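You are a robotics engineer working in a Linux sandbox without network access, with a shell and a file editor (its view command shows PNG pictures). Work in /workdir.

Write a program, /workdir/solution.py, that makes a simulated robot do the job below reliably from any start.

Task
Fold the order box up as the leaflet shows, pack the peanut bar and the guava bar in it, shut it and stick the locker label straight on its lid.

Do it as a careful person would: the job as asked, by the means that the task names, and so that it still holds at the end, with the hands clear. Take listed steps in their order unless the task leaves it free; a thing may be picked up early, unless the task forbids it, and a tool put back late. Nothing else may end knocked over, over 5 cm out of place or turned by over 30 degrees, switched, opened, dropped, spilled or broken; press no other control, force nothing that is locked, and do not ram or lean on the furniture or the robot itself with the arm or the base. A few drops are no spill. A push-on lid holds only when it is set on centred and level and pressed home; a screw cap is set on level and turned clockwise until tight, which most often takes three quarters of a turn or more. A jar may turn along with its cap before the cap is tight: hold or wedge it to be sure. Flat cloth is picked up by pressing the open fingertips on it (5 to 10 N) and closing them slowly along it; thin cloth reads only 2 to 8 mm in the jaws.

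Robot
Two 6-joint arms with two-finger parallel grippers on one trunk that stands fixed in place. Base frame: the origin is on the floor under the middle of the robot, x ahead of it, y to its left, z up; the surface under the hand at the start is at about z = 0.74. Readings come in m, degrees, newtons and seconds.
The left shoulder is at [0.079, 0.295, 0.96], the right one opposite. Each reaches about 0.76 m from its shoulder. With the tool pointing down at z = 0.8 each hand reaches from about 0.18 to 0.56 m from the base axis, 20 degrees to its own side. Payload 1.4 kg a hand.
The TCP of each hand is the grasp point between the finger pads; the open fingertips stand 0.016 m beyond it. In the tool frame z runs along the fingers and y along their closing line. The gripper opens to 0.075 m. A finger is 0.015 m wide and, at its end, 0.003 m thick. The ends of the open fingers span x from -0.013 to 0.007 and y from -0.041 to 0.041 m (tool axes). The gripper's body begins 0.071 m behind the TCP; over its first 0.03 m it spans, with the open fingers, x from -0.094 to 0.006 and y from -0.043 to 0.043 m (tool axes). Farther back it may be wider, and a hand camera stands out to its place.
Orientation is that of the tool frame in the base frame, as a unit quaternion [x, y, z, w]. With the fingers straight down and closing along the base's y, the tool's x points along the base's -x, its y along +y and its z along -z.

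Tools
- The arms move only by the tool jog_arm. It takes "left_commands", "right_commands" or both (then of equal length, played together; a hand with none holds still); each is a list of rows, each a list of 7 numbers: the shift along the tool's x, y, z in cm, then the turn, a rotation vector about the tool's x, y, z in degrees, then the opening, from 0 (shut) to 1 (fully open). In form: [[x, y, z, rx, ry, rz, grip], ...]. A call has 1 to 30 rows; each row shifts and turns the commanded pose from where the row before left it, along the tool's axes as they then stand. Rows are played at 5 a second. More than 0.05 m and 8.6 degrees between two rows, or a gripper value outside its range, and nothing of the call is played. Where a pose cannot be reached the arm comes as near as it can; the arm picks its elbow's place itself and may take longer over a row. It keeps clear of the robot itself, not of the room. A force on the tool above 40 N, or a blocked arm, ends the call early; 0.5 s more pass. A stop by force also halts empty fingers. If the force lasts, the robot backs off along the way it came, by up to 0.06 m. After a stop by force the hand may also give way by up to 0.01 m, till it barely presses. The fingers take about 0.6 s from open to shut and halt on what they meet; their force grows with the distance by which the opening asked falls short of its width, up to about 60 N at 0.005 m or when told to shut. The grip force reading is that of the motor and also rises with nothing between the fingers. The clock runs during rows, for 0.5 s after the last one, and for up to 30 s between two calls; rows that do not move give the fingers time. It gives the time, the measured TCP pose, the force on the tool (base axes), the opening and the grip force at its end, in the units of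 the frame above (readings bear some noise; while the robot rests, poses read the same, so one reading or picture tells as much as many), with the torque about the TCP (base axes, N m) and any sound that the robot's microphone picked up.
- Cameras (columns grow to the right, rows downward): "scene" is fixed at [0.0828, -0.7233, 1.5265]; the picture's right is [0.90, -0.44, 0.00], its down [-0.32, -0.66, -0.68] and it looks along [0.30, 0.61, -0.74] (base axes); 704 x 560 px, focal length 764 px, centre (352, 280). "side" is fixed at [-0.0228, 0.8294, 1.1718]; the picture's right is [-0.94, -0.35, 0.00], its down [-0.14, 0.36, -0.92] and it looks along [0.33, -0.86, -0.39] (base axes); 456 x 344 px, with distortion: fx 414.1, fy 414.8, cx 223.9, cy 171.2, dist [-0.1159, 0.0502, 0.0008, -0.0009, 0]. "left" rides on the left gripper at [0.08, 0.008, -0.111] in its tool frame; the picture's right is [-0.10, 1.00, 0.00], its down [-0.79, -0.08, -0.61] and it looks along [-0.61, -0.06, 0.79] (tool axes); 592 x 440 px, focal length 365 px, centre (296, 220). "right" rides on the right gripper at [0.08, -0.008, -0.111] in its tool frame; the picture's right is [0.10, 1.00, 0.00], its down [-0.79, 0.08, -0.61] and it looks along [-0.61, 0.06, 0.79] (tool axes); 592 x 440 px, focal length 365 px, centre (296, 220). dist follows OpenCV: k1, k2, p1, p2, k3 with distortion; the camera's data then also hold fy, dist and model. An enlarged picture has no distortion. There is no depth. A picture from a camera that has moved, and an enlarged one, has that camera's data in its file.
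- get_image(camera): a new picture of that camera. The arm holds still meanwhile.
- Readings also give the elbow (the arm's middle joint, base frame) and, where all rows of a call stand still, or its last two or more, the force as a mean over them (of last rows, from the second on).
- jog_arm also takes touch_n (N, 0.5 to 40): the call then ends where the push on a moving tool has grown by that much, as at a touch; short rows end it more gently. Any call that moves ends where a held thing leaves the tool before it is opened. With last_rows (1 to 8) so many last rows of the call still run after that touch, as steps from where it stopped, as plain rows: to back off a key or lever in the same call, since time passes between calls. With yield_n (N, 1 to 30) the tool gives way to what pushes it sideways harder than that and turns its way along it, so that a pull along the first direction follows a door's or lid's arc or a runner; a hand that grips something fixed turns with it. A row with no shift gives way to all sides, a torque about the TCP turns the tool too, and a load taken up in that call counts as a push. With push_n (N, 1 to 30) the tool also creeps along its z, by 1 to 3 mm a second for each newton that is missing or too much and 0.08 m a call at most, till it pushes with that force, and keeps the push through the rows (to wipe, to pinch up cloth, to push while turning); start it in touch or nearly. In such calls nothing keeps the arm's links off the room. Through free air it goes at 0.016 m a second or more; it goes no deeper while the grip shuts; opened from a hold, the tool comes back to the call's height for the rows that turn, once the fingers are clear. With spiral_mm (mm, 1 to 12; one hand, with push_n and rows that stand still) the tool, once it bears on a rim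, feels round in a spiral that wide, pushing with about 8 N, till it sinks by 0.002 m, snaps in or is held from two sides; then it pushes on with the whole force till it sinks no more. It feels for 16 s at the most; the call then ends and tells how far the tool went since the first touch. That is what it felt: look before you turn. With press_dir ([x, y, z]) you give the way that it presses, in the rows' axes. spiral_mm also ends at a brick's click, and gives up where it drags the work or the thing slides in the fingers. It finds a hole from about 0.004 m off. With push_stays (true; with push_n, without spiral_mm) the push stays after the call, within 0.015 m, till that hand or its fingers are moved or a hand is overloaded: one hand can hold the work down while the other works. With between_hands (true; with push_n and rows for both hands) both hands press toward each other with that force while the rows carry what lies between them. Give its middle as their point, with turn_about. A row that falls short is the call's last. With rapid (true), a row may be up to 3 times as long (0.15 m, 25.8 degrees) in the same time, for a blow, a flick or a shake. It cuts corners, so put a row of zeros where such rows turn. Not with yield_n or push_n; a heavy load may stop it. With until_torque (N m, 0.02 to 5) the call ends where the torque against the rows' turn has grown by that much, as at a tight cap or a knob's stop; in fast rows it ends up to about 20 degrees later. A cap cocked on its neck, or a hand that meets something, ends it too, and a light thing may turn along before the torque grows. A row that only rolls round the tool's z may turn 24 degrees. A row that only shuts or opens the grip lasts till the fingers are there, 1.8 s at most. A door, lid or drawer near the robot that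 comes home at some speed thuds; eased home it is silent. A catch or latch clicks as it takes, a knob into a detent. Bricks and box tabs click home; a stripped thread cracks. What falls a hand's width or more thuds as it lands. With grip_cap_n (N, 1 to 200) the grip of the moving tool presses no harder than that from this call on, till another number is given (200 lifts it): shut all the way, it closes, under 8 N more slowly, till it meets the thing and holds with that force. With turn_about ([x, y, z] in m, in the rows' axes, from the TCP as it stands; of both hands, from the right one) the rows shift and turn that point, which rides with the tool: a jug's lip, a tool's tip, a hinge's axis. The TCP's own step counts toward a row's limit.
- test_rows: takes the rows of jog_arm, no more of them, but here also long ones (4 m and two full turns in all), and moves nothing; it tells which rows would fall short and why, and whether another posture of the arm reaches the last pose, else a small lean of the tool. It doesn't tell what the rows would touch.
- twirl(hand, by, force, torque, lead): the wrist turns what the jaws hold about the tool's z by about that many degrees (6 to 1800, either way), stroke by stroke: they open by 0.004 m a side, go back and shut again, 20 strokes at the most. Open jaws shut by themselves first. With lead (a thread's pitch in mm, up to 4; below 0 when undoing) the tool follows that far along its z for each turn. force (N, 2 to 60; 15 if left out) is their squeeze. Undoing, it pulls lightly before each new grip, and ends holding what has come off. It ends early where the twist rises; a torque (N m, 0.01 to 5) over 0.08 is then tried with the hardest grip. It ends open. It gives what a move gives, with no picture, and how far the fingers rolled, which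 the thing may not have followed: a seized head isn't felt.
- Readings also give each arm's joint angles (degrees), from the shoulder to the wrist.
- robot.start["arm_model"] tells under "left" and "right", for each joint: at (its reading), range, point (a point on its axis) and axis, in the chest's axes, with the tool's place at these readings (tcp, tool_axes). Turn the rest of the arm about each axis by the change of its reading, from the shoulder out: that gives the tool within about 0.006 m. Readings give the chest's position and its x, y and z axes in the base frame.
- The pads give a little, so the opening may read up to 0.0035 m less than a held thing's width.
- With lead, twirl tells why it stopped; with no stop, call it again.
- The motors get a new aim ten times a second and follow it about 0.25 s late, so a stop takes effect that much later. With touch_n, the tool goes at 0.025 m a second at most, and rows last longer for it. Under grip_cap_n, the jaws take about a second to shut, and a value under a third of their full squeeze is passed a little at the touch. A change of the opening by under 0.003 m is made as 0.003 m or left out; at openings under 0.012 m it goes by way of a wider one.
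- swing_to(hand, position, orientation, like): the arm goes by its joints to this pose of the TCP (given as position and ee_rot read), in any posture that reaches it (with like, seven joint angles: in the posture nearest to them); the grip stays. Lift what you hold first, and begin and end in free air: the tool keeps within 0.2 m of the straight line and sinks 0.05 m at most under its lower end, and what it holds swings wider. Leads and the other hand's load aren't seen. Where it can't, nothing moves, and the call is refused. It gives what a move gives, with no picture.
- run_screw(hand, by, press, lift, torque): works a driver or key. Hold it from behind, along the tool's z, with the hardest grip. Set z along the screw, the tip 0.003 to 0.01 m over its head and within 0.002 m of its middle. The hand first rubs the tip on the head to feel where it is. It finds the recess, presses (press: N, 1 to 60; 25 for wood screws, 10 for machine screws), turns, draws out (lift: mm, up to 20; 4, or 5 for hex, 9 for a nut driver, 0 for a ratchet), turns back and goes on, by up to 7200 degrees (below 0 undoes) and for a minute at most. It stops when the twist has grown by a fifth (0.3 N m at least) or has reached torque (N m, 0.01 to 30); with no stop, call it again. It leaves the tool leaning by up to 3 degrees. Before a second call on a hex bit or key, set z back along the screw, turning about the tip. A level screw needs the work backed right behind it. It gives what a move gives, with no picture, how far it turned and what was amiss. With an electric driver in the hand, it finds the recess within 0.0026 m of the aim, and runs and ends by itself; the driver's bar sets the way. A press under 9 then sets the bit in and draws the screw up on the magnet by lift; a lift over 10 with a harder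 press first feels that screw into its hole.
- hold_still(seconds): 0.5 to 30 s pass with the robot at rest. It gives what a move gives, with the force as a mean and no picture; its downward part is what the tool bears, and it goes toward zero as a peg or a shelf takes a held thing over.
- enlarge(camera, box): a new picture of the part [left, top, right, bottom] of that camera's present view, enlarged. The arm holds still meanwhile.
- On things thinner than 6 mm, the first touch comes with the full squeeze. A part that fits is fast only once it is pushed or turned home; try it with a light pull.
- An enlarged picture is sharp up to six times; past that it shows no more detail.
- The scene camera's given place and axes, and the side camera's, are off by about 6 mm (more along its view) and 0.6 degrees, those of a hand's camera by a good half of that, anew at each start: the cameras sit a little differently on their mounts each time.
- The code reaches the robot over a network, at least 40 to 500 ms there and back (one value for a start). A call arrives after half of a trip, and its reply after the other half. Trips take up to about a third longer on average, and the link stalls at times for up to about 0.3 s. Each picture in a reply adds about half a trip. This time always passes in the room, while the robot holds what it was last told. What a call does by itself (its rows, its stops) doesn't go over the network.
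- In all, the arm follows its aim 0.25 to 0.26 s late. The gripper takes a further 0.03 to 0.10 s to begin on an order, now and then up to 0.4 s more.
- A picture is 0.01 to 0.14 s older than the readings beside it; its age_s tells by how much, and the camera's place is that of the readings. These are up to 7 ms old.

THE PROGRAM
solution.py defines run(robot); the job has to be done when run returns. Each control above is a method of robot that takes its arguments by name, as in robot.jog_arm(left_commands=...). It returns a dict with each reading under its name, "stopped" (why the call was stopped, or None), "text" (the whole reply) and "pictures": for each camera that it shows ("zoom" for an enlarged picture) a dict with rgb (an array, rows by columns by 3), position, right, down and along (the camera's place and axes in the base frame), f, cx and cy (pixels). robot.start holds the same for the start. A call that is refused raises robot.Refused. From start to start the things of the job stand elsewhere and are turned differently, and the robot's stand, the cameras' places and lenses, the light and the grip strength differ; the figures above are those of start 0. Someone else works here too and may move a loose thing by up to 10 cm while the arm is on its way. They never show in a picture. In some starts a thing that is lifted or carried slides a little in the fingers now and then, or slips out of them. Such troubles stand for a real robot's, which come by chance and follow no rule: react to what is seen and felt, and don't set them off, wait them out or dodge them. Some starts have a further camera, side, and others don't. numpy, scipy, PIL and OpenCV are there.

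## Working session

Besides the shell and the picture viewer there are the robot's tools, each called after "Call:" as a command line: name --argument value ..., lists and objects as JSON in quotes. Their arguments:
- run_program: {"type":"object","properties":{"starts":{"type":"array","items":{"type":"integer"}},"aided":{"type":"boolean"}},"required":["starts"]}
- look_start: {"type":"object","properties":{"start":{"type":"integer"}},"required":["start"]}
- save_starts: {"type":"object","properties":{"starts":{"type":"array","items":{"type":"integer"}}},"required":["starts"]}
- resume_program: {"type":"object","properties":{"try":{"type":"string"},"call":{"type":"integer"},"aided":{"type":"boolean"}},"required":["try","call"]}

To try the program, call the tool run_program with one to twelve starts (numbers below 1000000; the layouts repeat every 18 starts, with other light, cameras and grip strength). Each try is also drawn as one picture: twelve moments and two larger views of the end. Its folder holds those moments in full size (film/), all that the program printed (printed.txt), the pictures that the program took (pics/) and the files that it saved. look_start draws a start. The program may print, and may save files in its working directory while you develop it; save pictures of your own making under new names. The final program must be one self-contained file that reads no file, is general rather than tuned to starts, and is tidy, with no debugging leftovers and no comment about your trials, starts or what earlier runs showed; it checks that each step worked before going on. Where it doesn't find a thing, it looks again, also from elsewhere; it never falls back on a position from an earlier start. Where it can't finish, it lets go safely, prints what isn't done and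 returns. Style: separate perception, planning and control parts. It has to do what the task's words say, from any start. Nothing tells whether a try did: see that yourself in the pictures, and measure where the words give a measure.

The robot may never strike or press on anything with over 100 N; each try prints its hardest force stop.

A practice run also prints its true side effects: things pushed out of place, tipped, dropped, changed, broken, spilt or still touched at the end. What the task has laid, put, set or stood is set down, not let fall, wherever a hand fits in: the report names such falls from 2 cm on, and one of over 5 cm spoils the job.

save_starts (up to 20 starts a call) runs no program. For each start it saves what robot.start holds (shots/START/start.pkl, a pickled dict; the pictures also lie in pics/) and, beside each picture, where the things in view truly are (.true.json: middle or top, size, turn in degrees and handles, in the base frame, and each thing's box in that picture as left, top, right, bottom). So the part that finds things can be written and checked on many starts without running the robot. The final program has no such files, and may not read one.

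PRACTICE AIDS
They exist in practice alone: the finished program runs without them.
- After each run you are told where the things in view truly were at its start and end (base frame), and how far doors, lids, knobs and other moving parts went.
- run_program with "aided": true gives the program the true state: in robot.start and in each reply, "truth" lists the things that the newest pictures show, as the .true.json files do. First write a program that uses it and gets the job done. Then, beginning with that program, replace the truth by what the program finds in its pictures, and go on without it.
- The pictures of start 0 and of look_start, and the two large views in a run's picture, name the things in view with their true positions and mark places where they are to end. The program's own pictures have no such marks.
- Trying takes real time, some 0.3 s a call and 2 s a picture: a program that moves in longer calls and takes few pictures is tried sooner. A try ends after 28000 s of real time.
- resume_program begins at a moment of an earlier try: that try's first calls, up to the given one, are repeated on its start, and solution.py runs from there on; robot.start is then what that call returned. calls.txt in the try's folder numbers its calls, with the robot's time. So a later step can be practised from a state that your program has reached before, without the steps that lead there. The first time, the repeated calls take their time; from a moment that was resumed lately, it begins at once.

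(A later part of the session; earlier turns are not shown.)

```bash
cd /workdir && cat src/f0_poses.py src/f1_moves.py
```

```text
DOWN = np.diag([-1.0, 1.0, -1.0])


def hand(heading, lean=(0.0, 0.0)):
    """A hand's orientation: its body lies toward the heading from its fingers, and its wrist
    leans by so many degrees toward x and y."""
    return rotvec(np.radians([-lean[1], lean[0], 0.0])) @ rot(Z, heading) @ DOWN


def leans(*sizes, count=8):
    return [size * np.array([cos(a), sin(a)]) for size in sizes for a in np.arange(count if size else 1) * 360 / count]


def standing(R, point, opening=0.0):
    """The tip pose above a point at which the lowest corner of the fingers is at its height."""
    return pose(R, point + Z * (max(-0.006 * R[2, 0], 0.006 * R[2, 0]) + (opening / 2 + 0.003) * abs(R[2, 1])))
class Hinge:
    """A crease as it stands in the room. Angle 0 is in line with the parent panel."""

    def __init__(self, world, name, **moved):
        panel = PANELS[name]
        frame = world.frames(**moved).get(panel.parent, world.box)
        self.name, self.pivot = name, apply(frame, panel.pivot)
        self.axis, self.outward, self.up = (frame[:3, :3] @ d for d in (panel.axis, panel.outward, Z))
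        self.moment = world.crease_strength * np.ptp(panel.outline @ panel.axis)

    def ray(self, angle):
        return cos(angle) * self.outward + sin(angle) * self.up

    def point(self, along, radius, angle, above=0.0):
        return self.pivot + (along * self.axis + radius * self.ray(angle) + above * self.ray(angle + 90)) * MM

    def resistance(self, angle, radius):
        """The force with which the crease is bent on, at this angle and radius."""
        return self.moment / (radius * MM) * self.ray(angle + 90)


def astride(hinge, angle, flip, slant=0.0):
    """A hand that points down a panel at this angle with a finger on either face, leaning by
    the slant along the crease. Flip tells which finger is on the upper face."""
    y, z = flip * hinge.ray(angle + 90), -cos(slant) * hinge.ray(angle) - sin(slant) * hinge.axis
    return np.column_stack([np.cross(y, z), y, z])


def drawn_back(tip, by):
    return tip @ pose(p=(0.0, 0.0, -by))


@dataclass
class OuterFinger:
    """An open hand over a panel's free edge that works it with the pad of its outer finger.
    The tilt is the hand's lean away from the crease; lengths are in mm."""
    hinge: Hinge
    width: float
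    along: float
    flip: int
    slant: float = 0.0

    def step(self, point, tilt, opening, **more):
        R = astride(self.hinge, 90 - tilt, self.flip, self.slant)
        return Step(shifted(standing(R, point), self.flip * R[:, 1] * opening * MM / 2), opening * MM, **more)

    def bite(self, angle, press=7.0):
        """The fingertip comes down beside the flat panel, bears against its cut edge and
        carries that up until the crease has given; it then lets the panel down again."""
        hinge = self.hinge

        def at(beyond, lifted=0.0, above=-2.0, **more):
            return self.step(hinge.point(self.along, self.width + beyond, lifted, above), 7, 55, **more)

        def carrying(lifted, effort, force=press):
            push = effort * hinge.resistance(lifted, self.width) - force * hinge.ray(lifted)
            return at(-1, lifted, push=push, angles={hinge.name: lifted}, pace=0.007)

        return [at(8, above=30), at(8, above=8, exact=True), at(7, push=-2.5 * Z, pace=0.003),
                at(0, push=-1.5 * Z - 9 * hinge.outward), at(-1, push=-1.5 * Z - 9 * hinge.outward),
                at(-1, push=-1.5 * Z - press * hinge.outward),
                *(carrying(a, min(1.2, a / 12)) for a in span(3, angle, 11)),
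                carrying(angle / 2, 0.3, press / 2), carrying(angle / 3, 0, 0), at(10, angle / 3, check=True)]

    def under(self, angle, tilt, overlap, opening, effort=1.0, press=0.0, clear=0.0, **more):
        """The finger behind the panel at this angle, reaching past its edge by the overlap."""
        hinge, radius = self.hinge, self.width
        if angle < 90 - tilt:
            point = hinge.point(self.along, radius, angle, -1.5) - overlap * MM * hinge.ray(90 - tilt)
        else:
            radius -= overlap
            point = hinge.point(self.along, radius, angle, -1.5)
        push = effort * hinge.resistance(angle, radius) - press * hinge.ray(angle)
        return self.step(point + clear * MM * hinge.outward, tilt, opening, push=push, angles={hinge.name: angle}, **more)


def press_holds(world, spots, force=18.0):
    """Ways to press the box down at any of the spots (box frame, mm). A spot that also has a
    direction is pressed with open fingers that stand apart that way."""
    moves, tipped = [], world.angles["bottom"]
    for spot in spots:
        level = {"bottom": 0.0, "back": world.angles["back"] + tipped} if tipped > 4 and spot[0] < 56 else {}
        if len(spot) == 3:
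            opening, hands = 0.0, [hand(*way) for way in product(range(-150, 180, 30), leans(0, 20, 35, 48))]
        else:
            opening, hands = 0.06, [world.box[:3, :3] @ rot(Z, spot[3] + turn) @ hand(0, (lean, 0))
                                    for turn, lean in product((90, -90), range(-40, 41, 10))]
        for R in hands:
            tip = standing(R, apply(world.box, np.array(spot[:3]) * MM), opening)
            steps = [Step(shifted(tip, 0.04 * Z), opening), Step(shifted(tip, 0.004 * Z), opening),
                     Step(tip, opening, pace=0.003), Step(tip, opening, -force * Z, level)]
            moves += [Move(side, steps, 1.3 * (1 - R[2, 2] ** 2), spot) for side in SIDES]
    return moves


def carried(world, name, grip, states, pace=0.008):
    """The steps of a hand that pinches a panel while the creases go through these states."""
    held = inv(world.frames(**grip.angles)[name]) @ grip.tip
    return [Step(world.frames(**state)[name] @ held, 0.0, angles=state, pace=pace) for state in states]


def first_folds(world, goal):
    """Ways to break both wall creases while the back wall is held down: the bottom is tipped up
    by the front wall's edge, then the front wall is pinched and bent as the bottom goes down.
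    Without the hold, the hand then takes the box to the goal."""
    hinge, moves = Hinge(world, "bottom"), []
    for side, along, flip in product(SIDES, (-70, -50, -30, 30, 50, 70), (1, -1)):
        finger = OuterFinger(hinge, 171.8, along, flip)
        if -0.015 < hinge.point(along, finger.width, 0)[0] - world.table_edge < 0.022:
            continue
        steps = finger.bite(34)
        steps += [finger.under(7, 10, 18, 55, 0, clear=10), finger.under(7, 10, 18, 55, 0, 3),
                  finger.under(20, 14, 18, 55, 0.5, 3), finger.under(35, 22, 20, 50, 1, 2),
                  finger.under(55, 35, 26, 30), finger.under(55, 35, 26, 3), finger.under(55, 35, 26, 0)]
        states = [{"bottom": tipped, "front": bent}
                  for tipped, bent in ((55, 0), (68, 0), (55, 15), (35, 45), (15, 75), (15, 85), (25, 65), (35, 50))]
        folds = carried(world, "front", steps[-2], states)
        folds[1].dwell = folds[5].dwell = 5.0
        folds[-1].check = True
        held = inv(world.frames(**states[-1])["front"]) @ folds[-1].tip
        tipped, level = {"bottom": 15.0, "front": 50.0, "back": 15.0}, {"bottom": 0.0, "front": 62.0, "back": 30.0}
        steps += folds
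        for share, state in ((0.1, tipped), (0.5, {**level, "bottom": 4.0}), (1.0, level)):
            box = blend(world.box, goal, share)
            steps.append(Step(panel_frames(state, box)["front"] @ held, angles=state, box=box))
        steps += [replace(steps[-1], opening=0.04), Step(drawn_back(steps[-1].tip, 0.04), 0.04, angles={**level, "front": 47.0}, box=goal)]
        moves.append(Move(side, steps, (along / 80) ** 2, (along, flip)))
    return moves


def finger_hull(opening=0.0):
    """Points along the edges of the two fingers, from the tip pose."""
    depth = np.arange(0, 66, 4.0)
    thick = np.interp(depth, [0, 25, 65], [3, 7, 24]) + opening / MM / 2
    return MM * np.vstack([np.column_stack([x + 0 * depth, s * thick, -depth])
                           for x in (6, -6 - 0.73 * depth) for s in (1, -1)])


FINGER_END = finger_hull()[finger_hull()[:, 2] == 0]


def against(frame, name, tip, away, face=-1):
    """The tip pose, backed away just so far that shut fingers stay off the panel's lower (-1) or
    upper face; and the point of the blank at which they then touch it."""
    corners = cv2.convexHull(PANELS[name].outline[:, :2].astype(np.float32))[:, 0]
    edges = np.roll(corners, -1, axis=0) - corners
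    inward = np.column_stack([-edges[:, 1], edges[:, 0]])
    shifts = np.outer(np.arange(0, 0.05, 0.001), away)
    hull = apply(inv(frame) @ tip, finger_hull()) + (shifts @ frame[:3, :3])[:, None]
    covered = (hull[..., :2] @ inward.T >= (corners * inward).sum(axis=1)).all(axis=-1)
    sunk = np.where(covered, CARD / 2 - face * hull[..., 2], -1.0)
    free = np.argmin(np.r_[sunk.max(axis=1)[:-1] > 0, False])
    last = max(free - 1, 0)
    return shifted(tip, shifts[free]), hull[last, sunk[last] > sunk[last].max() - 0.002].mean(axis=0)


def pushing(world, hinge, R, along, radius, angle, effort=1.0, clear=0.0, face=-1, **more):
    """The step at which shut fingers bear on a panel at this angle, at about this radius."""
    away = face * hinge.ray(max(angle, 90) + 90)
    tip = standing(R, hinge.point(along, radius * min(1.0, 0.3 + angle / 100), angle))
    tip = against(world.frames(**{hinge.name: angle})[hinge.name], hinge.name, tip, away, face)[0]
    return Step(shifted(tip, clear * MM * away), 0.0, -face * effort * hinge.resistance(angle, radius), {hinge.name: angle}, **more)


SETTING = 9.0  # seconds in which a crease that is held bent loses what it will of its spring
KEPT = 0.6  # the share of its angle that it keeps after that


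def span(start, end, stride):
    return np.linspace(start, end, int(abs(end - start) / stride) + 2)


def there_and_back(start, goal, stride=20, end=None):
    """The angles through which a crease is bent and let back, the share of its strength with
    which it resists at each, and whether that is the goal."""
    out, home = span(start, goal, stride), span(goal, end or KEPT * goal - 8, 1.5 * stride)[1:]
    efforts = np.r_[np.minimum(1, (out - start) / max(12, 0.6 * start)), (home - home[-1]) / (goal - home[-1]) * 0.7]
    return list(zip(np.r_[out, home], efforts, np.r_[out, home] == goal))


UPRIGHT = 88.5  # the side walls roll in only if the front and back walls are within a few degrees of this
EARS_LANDED = 135.0  # a wall's angle from which on its flat ears bear on the side panels


def front_wall_folds(world, goal):
    hinge, moves, course = Hinge(world, "front"), [], there_and_back(world.angles["front"], goal, end=82)
    for heading, lean, along in product(range(-180, 180, 30), product((-12, -25), (-25, 0, 25)), (-40, 40)):
        R = world.box[:3, :3] @ hand(heading, lean)
        first, last = (pushing(world, hinge, R, along, 45, course[i][0], 0, 12) for i in (0, -1))
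        last.angles = {"front": UPRIGHT}
        steps = [Step(shifted(first.tip, 0.045 * Z)), first]
        steps += [pushing(world, hinge, R, along, 45, angle, effort, check=is_goal) for angle, effort, is_goal in course]
        steps += [last, replace(last, tip=shifted(last.tip, 0.04 * Z))]
        moves += [Move(side, steps, 0.0, (heading, lean, along)) for side in SIDES]
    return moves


def back_wall_folds(world, goal):
    """Ways to swing the back wall over by the lid, which is still stiff on it: shut fingers come from
    the side and get behind the tuck flap. Once the ears have landed, they slide down onto the wall itself."""
    hinge, moves, course = Hinge(world, "back"), [], there_and_back(world.angles["back"], goal, end=82)
    states = [{"back": angle, "lid": world.angles["lid"] + 7 * effort} for angle, effort, _ in course]
    frames = [world.frames(**state)["tuck"] for state in states]
    for side, heading, ahead in product(SIDES, range(-150, 180, 30), (0, 15, 30, 42)):
        steps, cost = [], 0.0
        for (angle, effort, is_goal), state, frame in zip(course, states, frames):
            lean = (-ahead * (1 - angle / 180), SIGN[side] * np.interp(angle, [30, 90, 140], [60, 50, 40]))
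            tip = pose(world.box[:3, :3] @ hand(heading, lean), apply(frame, [0.245, SIGN[side] * 0.042, 0]))
            step = Step(against(frame, "tuck", tip, -frame[:3, 2])[0], 0.0, effort * hinge.resistance(angle, 188), state, 0.015)
            down = [step] + [replace(step, tip=standing(tip[:3, :3], hinge.point(-SIGN[side] * 30, radius, angle - 2, -6)),
                                     push=hinge.resistance(angle, radius)) for radius in (150, 100, 48) if angle >= EARS_LANDED]
            steps += down[:-1] + [replace(down[-1], check=is_goal)] + down[-2::-1]
            cost = max(cost, (gap(tip, step.tip)[0] / 0.03) ** 2)
        first, last = (shifted(steps[i].tip, -0.015 * frames[i][:3, 2]) for i in (0, -1))
        aside = 0.055 * SIGN[side] * world.box[:3, 1]
        steps = ([Step(shifted(first, aside + 0.02 * Z)), Step(shifted(first, 0.8 * aside)), Step(first)] + steps
                 + [Step(tip, angles={"back": UPRIGHT}, pace=0.015) for tip in (last, shifted(last, aside))])
        moves.append(Move(side, steps, cost, (heading, ahead)))
    return moves


def wall_press(world, name, step, force, lead=0.0):
    """From a step at which the fingers bear on a wall, that at which they press it on from where it now is."""
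    hinge, angle = Hinge(world, name), world.angles[name] + lead
    point = apply(turn_about(hinge.pivot, hinge.axis, angle - step.angles[name]), step.tip[:3, 3])
    ears = {"%s %s ear" % (side, name): min(0.0, 2.2 * (EARS_LANDED + 2 - angle)) for side in SIDES}
    return Step(pose(step.tip[:3, :3], point), 0.0, force * hinge.ray(angle + 100), {name: angle, **ears})


# The left hand's heading and lean as it sweeps an ear from 0 to 150 degrees, clear of lid and wing
EAR_SWEEPS = {"front": [(60, -12, 0), (45, -18, 0), (30, -20, 8), (15, -20, 16), (15, -20, 24), (15, -14, 24), (15, -12, 24)],
              "back": [(0, -18, 48), (0, -26, 45), (0, -35, 35), (0, -35, 32), (-10, -32, 30), (-25, -32, 16), (-35, -32, 12)]}


def ear_folds(world, name, goal):
    """Ways to sweep an ear round its upright crease with shut fingers; at the back they pass under the wing."""
    side, wall, _ = name.split()
    rear, mirror = (1.0 if wall == "back" else -1.0), SIGN[side]
    course, moves = there_and_back(world.angles[name], goal, 22), []
    states = [{name: angle, wall: np.interp(angle, [0, 25, 90, 150], [world.angles[wall], 90, 87, 74])} for angle, _, _ in course]
    frames = [world.frames(**state)[name] for state in states]
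    for turn, upright in product((0, -15, 15), (0, 8)):
        steps = []
        for (angle, effort, is_goal), state, frame in zip(course, states, frames):
            heading, ahead, out = (np.interp(angle, np.linspace(0, 150, 7), column) for column in zip(*EAR_SWEEPS[wall]))
            R = world.box[:3, :3] @ hand(mirror * (heading + turn), (ahead + upright, mirror * out))
            point = apply(frame, [rear * 0.066, mirror * 0.09, 0]) + 0.038 * unit(mirror * frame[:3, 1] * [1, 1, 0])
            point[2] = TABLE + 0.012
            tip = against(frame, name, standing(R, point), -unit(frame[:3, 2] * [1, 1, 0]))[0]
            steps.append(Step(tip, 0.0, 1.3 * effort * frame[:3, 2], state, dwell=is_goal * SETTING))
        first, last = (shifted(steps[i].tip, -0.012 * frames[i][:3, 2] * [1, 1, 0]) for i in (0, -1))
        clear = 0.035 * (Z + mirror * world.box[:3, 1])
        steps = [Step(shifted(first, clear)), Step(first, exact=True)] + steps
        rest = {**{ear: world.angles[ear] for ear in side_panels(side)[3:]}, wall: 80.0, name: KEPT * goal}
        steps += [Step(tip, angles=rest) for tip in (last, shifted(last, clear))]
        moves.append(Move(side, steps, abs(turn) / 30 + upright / 16, (turn, upright)))
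    return moves


def side_lifts(world, side):
    hinge = Hinge(world, side + " outer")
    moves = []
    for flip, slant in product((1, -1), (-15, 0, 15)):
        finger = OuterFinger(hinge, 121.8, 0.0, flip, slant)
        steps = finger.bite(11, 5.0)
        steps += [finger.step(hinge.point(0, 121.8 + beyond, 0, above), 25, 55, push=push, pace=0.004)
                  for beyond, above, push in ((10, 6, 0 * Z), (8, -2, -2 * Z), (-10, -2, -Z - 5 * hinge.outward), (-14, 5, -1 * hinge.outward))]
        steps += [finger.under(a, 30, 22, 55, e) for a, e in ((25, 1), (45, 1), (65, 1), (45, 0.5), (25, 0))]
        steps += [finger.under(25, 30, 22, 55, 0, clear=30)]
        moves.append(Move(side, steps + [replace(steps[-1], tip=shifted(steps[-1].tip, 0.03 * Z))], (slant / 10) ** 2, (flip, slant)))
    return moves


def side_rolls(world, side):
    """Ways to stand an outer wall up with shut fingers and to roll its inner wall over with one of
    them, while the other comes down behind the outer wall; at last they pinch the two together."""
    outer, top, inner = (side + part for part in (" outer", " top", " inner"))
    hinge, moves = Hinge(world, outer), []
    for flip, ahead, along in product((1, -1), (0, 12, 24), (-10, 0)):
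        def facing(tilt):
            return astride(hinge, 90 - tilt, flip, -SIGN[side] * ahead)

        def rising(angle, clear=0.0):
            away = -hinge.ray(angle + 90)
            tip = pose(facing(np.interp(angle, [15, 90], [45, 20])), hinge.point(SIGN[side] * along, 104, angle))
            tip = against(world.frames(**{outer: angle})[inner], inner, tip, unit(away + hinge.outward))[0]
            return Step(shifted(tip, clear * hinge.outward), 0.0, hinge.resistance(angle, 110) * (not clear), {outer: angle}, 0.012)

        def rolling(over, down, radius, backing, inward=0.0, **more):
            state = {outer: 90.0, top: over, inner: down}
            frame, R = world.frames(**state)[inner], facing(np.interp(over + down, [0, 100, 160], [20, 18, 0]))
            pad = apply(frame, [along * MM, SIGN[side] * (158.1 + radius) * MM, -CARD / 2])
            pad = pad + 0.003 * max(cos(over + down), 0) * hinge.outward
            opening = max(0.0, backing * MM - (pad - hinge.pivot) @ hinge.outward) / abs(R[:, 1] @ hinge.outward)
            push = hinge.moment / (radius * MM) * frame[:3, 2]
            if inward:
                push = push * Z - inward * hinge.outward
            return Step(shifted(standing(R, pad), -flip * R[:, 1] * opening / 2), opening, push, state, 0.005, **more)

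        def closing(height, opening, press):
            point = hinge.point(SIGN[side] * along, 2 - opening / 2, 0, height)
            return Step(standing(facing(0), point), opening * MM, -press * Z - 1.5 * hinge.outward,
                        {outer: 90.0, top: 82.0, inner: 108.0 - opening}, 0.005)

        start = max(world.angles[outer], 14)
        first = rising(start, 0.025)
        steps = [Step(shifted(first.tip, 0.03 * Z)), first] + [rising(angle) for angle in span(start, 92, 20)]
        steps += [rolling(20, 10, 36, -10), rolling(50, 10, 30, 10), rolling(85, 15, 26, 20), rolling(90, 30, 25, 2, 3, dwell=8.0)]
        steps += [closing(25, 38, 4), closing(1.5, 38, 4), closing(1.5, 28, 1), closing(1.5, 18, 0), closing(3, 10, 0)]
        low = closing(1.5, 10, 0).tip
        high = shifted(low, 0.009 * Z)
        steps += [Step(high, 0.014), Step(high, squeeze=6.0), Step(high, push=-5 * Z), Step(low, push=-12 * Z, pace=0.002), Step(low),
                  Step(low, 0.03, squeeze=FULL_GRIP), Step(shifted(low, 0.07 * Z), 0.03)]
        moves.append(Move(side, steps, (ahead / 40) ** 2, (flip, ahead, along)))
    return moves


def top_presses(world, side):
    """Ways to press on a side wall's top, so that its tabs go all the way into their slots."""
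    moves = []
    for back in (10, 18):
        R = world.box[:3, :3] @ hand(-90 * SIGN[side], (-back, 0))
        tip = standing(R, apply(world.box, [-0.012, SIGN[side] * 0.087, 0.0596]))
        above, home = Step(shifted(tip, 0.025 * Z)), dict.fromkeys(side_panels(side), 90.0)
        steps = [above, Step(shifted(tip, 0.006 * Z), exact=True), Step(tip, pace=0.003), Step(tip, 0.0, -16 * Z, home, dwell=1.0)]
        moves.append(Move(side, steps + [Step(tip), above], back / 20, back))
    return moves
```

```bash
cd /workdir && cat src/f2_moves.py src/f3_places.py
```

```text
BAR_BALLS = np.vstack([chain_of_balls((-34, y, 0, 10), (34, y, 0, 10), 4) for y in (-17, 17)])


def bar_grips(bar, hand_leans):
    """Ways to take a bar by its long sides: the tip pose in the bar's frame, and the steps up to the lift."""
    for side, turn, lean in product(SIDES, (0, 180), hand_leans):
        held = standing(hand(0, lean), np.array([-0.005, 0, -0.004]), 0.06)
        grasp = bar @ pose(rot(Z, turn)) @ held
        yield side, lean, held, [Step(drawn_back(grasp, 0.075), WIDEST), Step(drawn_back(grasp, 0.025), WIDEST, exact=True),
                                 Step(grasp, WIDEST, pace=0.005), Step(grasp, squeeze=5.0),
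                                 Step(shifted(grasp, 0.015 * Z), check=True)]


def bar_packs(world, bar, across):
    """Ways to lay a bar from front to back in the tray, this many mm left of its middle. The hand
    leans toward the robot there, so that it clears the lid."""
    moves = []
    for side, lean, held, steps in bar_grips(bar, [(-30, 0), (-36, 0)]):
        def laid(back, height, opening=0.0, inward=0.0, **more):
            place = np.array([back, across - np.sign(across) * inward, height + 10]) * MM
            return Step(world.box @ pose(p=place) @ held, opening, **more)

        steps = steps + [laid(-2, 80, inward=10), laid(-2, 66, inward=5, exact=True), laid(0, 8), laid(9, 4, pace=0.004),
                         laid(9, 0, push=-3 * Z, pace=0.003), laid(9, 0), laid(9, 0, 0.06, squeeze=FULL_GRIP),
                         laid(2, 25, 0.06), laid(-6, 80, 0.06, 10)]
        moves.append(Move(side, steps, (lean[0] / 60) ** 2, lean))
    return moves


def bar_shifts(bar, goals):
    """Ways to put a bar down elsewhere on the table; each goal comes with its cost."""
    moves = []
    for side, lean, held, steps in bar_grips(bar, list(product((-45, -30, -15, 0, 15, 25), (0, -12, 12)))):
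        for cost, goal in goals:
            laid = goal @ held
            ending = [Step(shifted(laid, 0.015 * Z)), Step(laid, push=-3 * Z, pace=0.004), Step(laid),
                      Step(laid, WIDEST, squeeze=FULL_GRIP), Step(shifted(laid, 0.05 * Z), WIDEST)]
            moves.append(Move(side, steps + ending, cost + (lean[0] / 40) ** 2 + (lean[1] / 10) ** 2, (lean, goal[:2, 3])))
    return moves


def front_holds(world, side):
    """Ways to hold the tray by pinching its front wall."""
    moves = []
    for out in (38, 30, 46):
        def at(height, opening, press=0.0, **more):
            R = world.box[:3, :3] @ hand(-SIGN[side] * 90, (0, SIGN[side] * out))
            return Step(pose(R, apply(world.box, np.array([-56.5, SIGN[side] * 38, height]) * MM)), opening * MM, -press * Z, **more)

        steps = [at(85, 34), at(33, 34, exact=True), at(33, 0, squeeze=25.0), at(33, 0, 12)]
        moves.append(Move(side, steps, abs(out - 38) / 16, out, ["front"]))
    return moves


# The left hand's heading and lean as it sweeps a wing from 0 to 165 degrees
WING_SWEEP = [(-70, 0, 60), (-70, -10, 62), (-72, -22, 68), (-78, -26, 77)]


def wing_folds(world, side, goal):
    name, mirror = side + " wing", SIGN[side]
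    course, moves = there_and_back(world.angles[name], goal, 22), []
    states = [{name: angle, "lid": world.angles["lid"] + 8 * effort * cos(angle * 0.75)} for angle, effort, _ in course]
    frames = [world.frames(**state)[name] for state in states]
    for turn in (0, -20, 20):
        steps = []
        for (angle, effort, is_goal), state, frame in zip(course, states, frames):
            heading, ahead, out = (np.interp(angle, np.linspace(0, 165, 4), column) for column in zip(*WING_SWEEP))
            tip = pose(world.box[:3, :3] @ hand(mirror * (heading + turn), (ahead, mirror * out)), apply(frame, [0.158, mirror * 0.117, 0]))
            steps.append(Step(against(frame, name, tip, -frame[:3, 2])[0], 0.0, 2.8 * effort * frame[:3, 2], state,
                              dwell=is_goal * SETTING, tracked=effort == 1))
        first, last = (shifted(steps[i].tip, -0.015 * frames[i][:3, 2]) for i in (0, -1))
        clear = 0.04 * mirror * world.box[:3, 1] + 0.02 * Z
        steps = [Step(shifted(first, clear)), Step(first, exact=True)] + steps
        steps += [Step(tip, angles=steps[-1].angles) for tip in (last, shifted(last, clear))]
        moves.append(Move(side, steps, abs(turn) / 40, turn))
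    return moves


def tuck_folds(world, goal):
    """Ways to pinch the tuck flap of the upright lid and bend it forward; the upper finger alone then
    presses it on, along the lid, so that the lid's own crease stays as it is."""
    leaning = {"lid": -3.0}
    upright, hinge, moves, start = Hinge(world, "tuck"), Hinge(world, "tuck", **leaning), [], world.angles["tuck"]
    for side, flip, slant, along in product(SIDES, (1, -1), (15, 30, 45), (0, 20, 40)):
        finger = OuterFinger(hinge, 53.4, -SIGN[side] * along, flip, -SIGN[side] * slant)

        def pressing(angle, force, **more):
            tilt, overlap, opening, back = (np.interp(angle, [100, goal], ends) for ends in ((16, 22), (19, 24), (20, 32), (0.1, 0.4)))
            step = finger.under(angle, tilt, overlap, opening, pace=0.005, **more)
            return replace(step, push=force * (back * world.box[:3, 0] - Z))

        grip = Step(pose(astride(upright, start, flip, finger.slant), upright.point(finger.along, 39, start)))
        steps = [Step(drawn_back(grip.tip, 0.05), 0.04), Step(grip.tip, 0.04, exact=True), grip, grip]
        folds = carried(world, "tuck", grip, [{"tuck": a, **leaning} for a in span(start, 80, 21)[1:]])
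        steps += [replace(step, push=-6.5 * sin(step.angles["tuck"]) * Z) for step in folds]
        steps += [pressing(105, 6), pressing(goal, 5.5, dwell=SETTING), pressing(95, 1.5), pressing(70, 0)]
        steps += [replace(steps[-1], tip=drawn_back(shifted(steps[-1].tip, 0.008 * Z), by)) for by in (0.0, 0.05)]
        moves.append(Move(side, steps, (slant / 60) ** 2, (flip, slant, along)))
    return moves


def lid_shuts(world):
    """Ways to shut the lid: one finger bends the tuck flap far in, the other closes on the lid behind
    it, and the two carry that wedge down until the flap is inside the front wall. The rear finger
    then presses the lid home."""
    moves, lid, tuck = [], max(world.angles["lid"], 0.0), world.angles["tuck"]
    for side, slant in product(SIDES, (15, 25, 35)):
        def facing(lean):
            R = world.box[:3, :3] @ rot(Y, -lean) @ hand(-90 * SIGN[side], (0, slant * SIGN[side]))
            return R, SIGN[side] * R[:, 1]

        def on(name, beyond, state):
            frame = world.frames(**state)[name]
            return apply(frame, np.array([223.6 + beyond, SIGN[side] * 32, -1.5]) * MM), frame[:3, 2]

        def wedge(down, bent, spare, push=0.0, clear=0.0, **more):
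            state = {"lid": down, "tuck": bent}
            R, rearward = facing(max(down - 38, 0))
            (front, _), (ridge, inward) = on("tuck", 30, state), on("lid", 0, state)
            opening = min((ridge - front) @ inward / (rearward @ inward) + spare * MM, WIDEST)
            return Step(pose(R, front + rearward * opening / 2 + clear * MM * Z), opening, -push * Z, state, 0.005, **more)

        def pressing(down, lean, push, clear=0.0, **more):
            state = {"lid": down, "tuck": 100.0}
            R, rearward = facing(lean)
            return Step(pose(R, on("lid", -32, state)[0] - 0.02 * rearward + clear * MM * Z), 0.04, -push * Z, state, 0.005, **more)

        steps = [wedge(lid, tuck, 30, clear=35), wedge(lid, tuck, 30, clear=15, exact=True)]
        steps += [wedge(lid + 3, 85, 20, 2, tracked=True), wedge(lid + 8, 105, 10, 2.8, tracked=True)]
        steps += [wedge(down, np.interp(down, [20, 45], [108, 116]), 0, np.interp(down, [20, 60], [3, 1.8]), tracked=True)
                  for down in span(lid + 20, 75, 16)]
        steps[-1].check = True
        steps += [pressing(76, 15, 2), pressing(78, -6, 2), pressing(90, -6, 3), pressing(91, -6, 10, dwell=SETTING),
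                  pressing(90, -6, 0), pressing(90, -6, 0, 50)]
        moves.append(Move(side, steps, abs(slant - 25) / 30, slant))
    return moves


def label_grip(label, angle, flip, skew, slant):
    """The tip pose that pinches the label's near edge by its faces, with the hand raised by the angle."""
    R = rot(Z, skew) @ rot(Y, angle - 90) @ hand(-90 * flip, (0, slant))
    return label @ pose(R, (-0.011, 0, 0.003))


def lid_middle(world):
    return pose(world.box[:3, :3], apply(world.frames()["lid"], [0.1689, 0, -CARD / 2]))


def label_takes(world, label):
    """Ways to pinch the part of the label that stands out from the feeder and to peel it off; each
    ends in the pose in which that grip lays it on the lid."""
    moves = []
    for side, way in product(SIDES, product((40, 48, 56, 64), (1, -1), (-30, -15, 0, 15, 30, 40), (0, -15, -30))):
        grip, laid = label_grip(label, *way), label_grip(lid_middle(world), *way)
        under = shifted(grip, -0.004 * Z)
        steps = [Step(drawn_back(grip, 0.06), 0.04), Step(drawn_back(under, 0.025), 0.04), Step(under, 0.04, exact=True),
                 Step(grip, 0.02), Step(grip, 0.01), Step(grip, squeeze=25.0), Step(drawn_back(shifted(grip, 0.012 * Z), 0.002), pace=0.003),
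                 Step(drawn_back(shifted(grip, 0.03 * Z), 0.02), pace=0.004, check=True), Step(shifted(laid, 0.05 * Z)), Step(laid)]
        moves.append(Move(side, steps, ((way[0] - 35) / 25) ** 2 + (way[2] / 35) ** 2 + (way[3] / 50) ** 2, way))
    return moves


def label_laying(world, side, laid):
    """The steps that lay the label down, and those that draw the lower finger out from under it."""
    opened = shifted(laid, 0.005 * laid[:3, 1] * np.sign(laid[2, 1]))
    out = shifted(opened, -0.025 * unit(laid[:3, 2] * [1, 1, 0] + world.box[:3, 0]))
    return Move(side, [Step(shifted(laid, 0.03 * Z)), Step(shifted(laid, 0.02 * Z), exact=True), Step(laid, pace=0.003),
                       Step(laid, push=-2 * Z, check=True), Step(opened, 0.01), Step(opened, 0.01, squeeze=FULL_GRIP),
                       Step(out, 0.01, pace=0.003), Step(drawn_back(out, 0.03), 0.01)])


def label_holds(world, side):
    """Ways to press the label's far part on the lid while the other hand still has its near edge."""
    moves, lid = [], lid_middle(world)
    for heading, ahead, out in product((-90, -60, -30, 0), (0, 12, 24), (25, 40)):
        tip = lid @ standing(hand(SIGN[side] * heading, (ahead, SIGN[side] * out)), np.array([0.012, SIGN[side] * 0.024, 0]))
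        steps = [Step(drawn_back(tip, 0.045)), Step(shifted(tip, 0.008 * Z), exact=True), Step(tip, pace=0.003), Step(tip, push=-6 * Z)]
        moves.append(Move(side, steps, (out / 80) ** 2, (heading, ahead, out)))
    return moves


def label_rubs(world):
    """Ways to rub the label on, row by row: the fingers press on its middle and spread to its ends."""
    moves, lid = [], lid_middle(world)
    for side, lean in product(SIDES, (0, -12, -24)):
        steps = []
        for row in (0.015, 0.0, -0.015):
            tip = lid @ standing(hand(0, (lean, 0)), row * X)
            steps += [Step(shifted(tip, 0.008 * Z), 0.004, exact=True), Step(tip, 0.004, pace=0.003)]
            steps += [Step(tip, opening, -7 * Z) for opening in np.linspace(0.004, 0.066, 7)]
            steps += [steps[-1], Step(tip, 0.066), Step(shifted(tip, 0.01 * Z), 0.066)]
        moves.append(Move(side, [Step(shifted(steps[0].tip, 0.03 * Z))] + steps, (lean / 24) ** 2, lean))
    return moves
RIM = EDGES[EDGES[:, 6] > 0][::4, :3]  # points round the flat blank
NEAR_RIM = RIM[RIM[:, 0] < 0.115]  # those that stay low once the lid is up
BLANK_MIDDLE = pose(p=(0.05, 0.0, 0.0))


def lying(x, y, yaw=0.0, height=CARD / 2):
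    return pose(rot(Z, yaw), (x, y, TABLE + height))


def rim_gaps(block, boxes, rim=RIM):
    return block.gaps((apply(np.array(boxes), rim), 0.0)).min(axis=-1)


def blank_costs(world, boxes, berth):
    """How near the flat blank comes, in each of these poses, to what stands on the table for good."""
    blocks = [block for name, block in world.blocks().items() if name not in BARS] + [SHELF]
    return sum(crowding(rim_gaps(block, boxes), berth) for block in blocks)


def work_place(world):
    """Where both hands can get at the box from all sides. While the lid lies back, it needs room before the leaflet."""
    xs, ys = np.arange(0.352, 0.39, 0.004), np.arange(0.03, 0.108, 0.005)
    boxes = np.array([lying(x, y) for x, y in product(xs, ys)])
    is_open, blocks = world.angles["back"] < 60, world.blocks()
    costs = ((((0.374 if is_open else 0.386, 0.03) - boxes[:, :2, 3]) / (0.02, 0.05)) ** 2).sum(axis=1)
    costs += 14 * crowding(rim_gaps(blocks["feeder"], boxes, NEAR_RIM), 0.1)
    if is_open and "leaflet" in blocks:
        costs += crowding(rim_gaps(blocks["leaflet"], boxes), 0.04) + 300 * np.maximum(0, -rim_gaps(blocks["leaflet"], boxes))
    return boxes[costs.argmin()]


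def first_place_costs(world, boxes):
    """How ill each pose of the flat blank suits the first fold, for which a finger needs table before its front edge."""
    boxes, goal = np.array(boxes), work_place(world)
    front = apply(boxes, np.array([[-0.1153, -0.06, 0], [-0.1153, 0.06, 0]]))[..., 0]
    yaws = np.array([yaw_of(box) for box in boxes])
    return ((((boxes - goal)[:, :2, 3] / [0.07, 0.05]) ** 2).sum(axis=1) + (yaws / 16) ** 2 + 4 * blank_costs(world, boxes, 0.015)
            + 6 * crowding(front.mean(axis=1) - world.table_edge, 0.042) + 60 * crowding(front.max(axis=1) - SHELF_FRONT, 0.075))


def first_places(world):
    """The poses of the flat blank that promise most for the first fold."""
    boxes = [lying(*place) for place in product(np.arange(0.3, 0.47, 0.008), np.arange(-0.03, 0.16, 0.03), range(-24, 25, 8))]
    return [boxes[i] for i in np.argsort(first_place_costs(world, boxes))[:14]]


def blank_course(world, goal):
    """Poses through which the flat blank slides to the goal."""
    start, goal = world.box @ BLANK_MIDDLE, goal @ BLANK_MIDDLE
    distance, angle = gap(start, goal)
    shares, courses = np.linspace(0, 1, int(max(distance / 0.02, angle / 8)) + 2)[1:], []
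    for detour in product(np.arange(-0.06, 0.07, 0.02), repeat=2):
        course = [shifted(blend(start, goal, s), sin(180 * s) * np.r_[detour, 0]) @ inv(BLANK_MIDDLE) for s in shares]
        courses.append((blank_costs(world, course, 0.02).sum() + 10 * np.hypot(*detour), course))
    return min(courses, key=lambda entry: entry[0])[1]


def slides(world, course, side):
    """Ways for one hand to press on its own end of the flat blank and to take it through these poses."""
    moves, press, boxes = [], 6.0, np.array([world.box] + course)
    spots = [(u, s * v) for s in (1, -1) for u, v in ((0, 185), (0, 122), (35, 185), (-35, 185), (-86, 60), (-85, 115), (85, 115), (170, 55), (250, 30))]
    for spot, heading, lean in product(spots, (-40, 0, 40), product((0, -20, -35), (0, 20))):
        points = apply(boxes, np.array([*spot, 1.5]) * MM)
        aside = (SIGN[side] * (points - (boxes @ BLANK_MIDDLE)[:, :3, 3])[:, 1]).min()
        if aside > 0.07 and points[:, 0].min() > world.table_edge + 0.03:
            tips = standing(hand(heading, (lean[0], SIGN[side] * lean[1])), points)
            steps = [Step(shifted(tips[0], 0.04 * Z)), Step(shifted(tips[0], 0.005 * Z)), Step(tips[0], push=-press * Z, pace=0.003)]
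            steps += [Step(tip, push=press * (0.38 * unit(way) - Z)) for tip, way in zip(tips[1:], np.diff(points, axis=0))]
            steps += [steps[-1], Step(tips[-1], push=-press * Z), Step(tips[-1]), Step(shifted(tips[-1], 0.04 * Z))]
            moves.append(Move(side, steps, (np.hypot(*lean) / 45) ** 2 + (heading / 120) ** 2 + 0.1 / aside, (spot, heading, lean)))
    return moves


def box_returns(world, goal):
    """Ways to pinch the front wall, once that is up, and to take the box to the goal."""
    hinge, angle, moves = Hinge(world, "front"), world.angles["front"], []
    for side, flip, slant, along in product(SIDES, (1, -1), (-20, 0, 20, 40), (38, -38)):
        tip = pose(astride(hinge, angle, flip, SIGN[side] * slant), hinge.point(along, 38, angle))
        boxes = [blend(world.box, goal, share) for share in span(0, 1, 0.3)]
        steps = [Step(drawn_back(tip, 0.05), 0.034), Step(tip, 0.034, exact=True), Step(tip, squeeze=25.0)]
        steps += [Step(box @ inv(world.box) @ tip, box=box) for box in boxes]
        last = steps[-1]
        steps += [replace(last, exact=True), replace(last, opening=0.034, squeeze=FULL_GRIP), Step(drawn_back(last.tip, 0.05), 0.034, box=goal)]
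        moves.append(Move(side, steps, (slant / 50) ** 2, (flip, slant, along)))
    return moves


def needed_room(world, course):
    """Points of the table that the box passes on its course and that the fingers need round it afterward."""
    work = work_place(world)
    boxes = course + [blend(course[-1], work, s) for s in (0.5, 1.0)]
    margins = grid(np.linspace(-0.07, 0.09, 6), np.linspace(-0.26, 0.26, 15), 0.0).reshape(-1, 3)
    return np.vstack([apply(np.array(boxes), RIM).reshape(-1, 3), apply(work, margins)])


def bar_room(bar, points):
    return Block(bar, BAR / 2).gaps((points, 0.0)).min()


def bar_rests(world, name, points):
    """Free places for a bar, clear of these points, each with a cost. From those near the robot it can't be packed."""
    others = [block for other, block in world.blocks().items() if other != name]
    outline, goals = grid(np.linspace(-0.06, 0.05, 6), np.linspace(-0.04, 0.04, 4), 0.0).reshape(-1, 3), []
    for x, y, sign in product(np.arange(0.32, 0.58, 0.03), np.arange(0.24, 0.5, 0.03), (1, -1)):
        goal = lying(x, sign * y, 0, BAR[2] / 2)
        room = min([bar_room(goal, points)] + [rim_gaps(block, [goal], outline)[0] - block.berth for block in others])
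        if room > 0.012 and x > world.table_edge + 0.08:
            goals.append((crowding(room, 0.04) + 4 * gap(goal, world.bars[name])[0] + 3 * np.hypot(x - 0.44, y - 0.33), goal))
    goals.sort(key=lambda entry: entry[0])
    near = [(cost + 5, goal) for cost, goal in goals if goal[0, 3] < 0.4]
    return [entry for entry in goals if entry[1][0, 3] > 0.4][:7] + near[:3]
```

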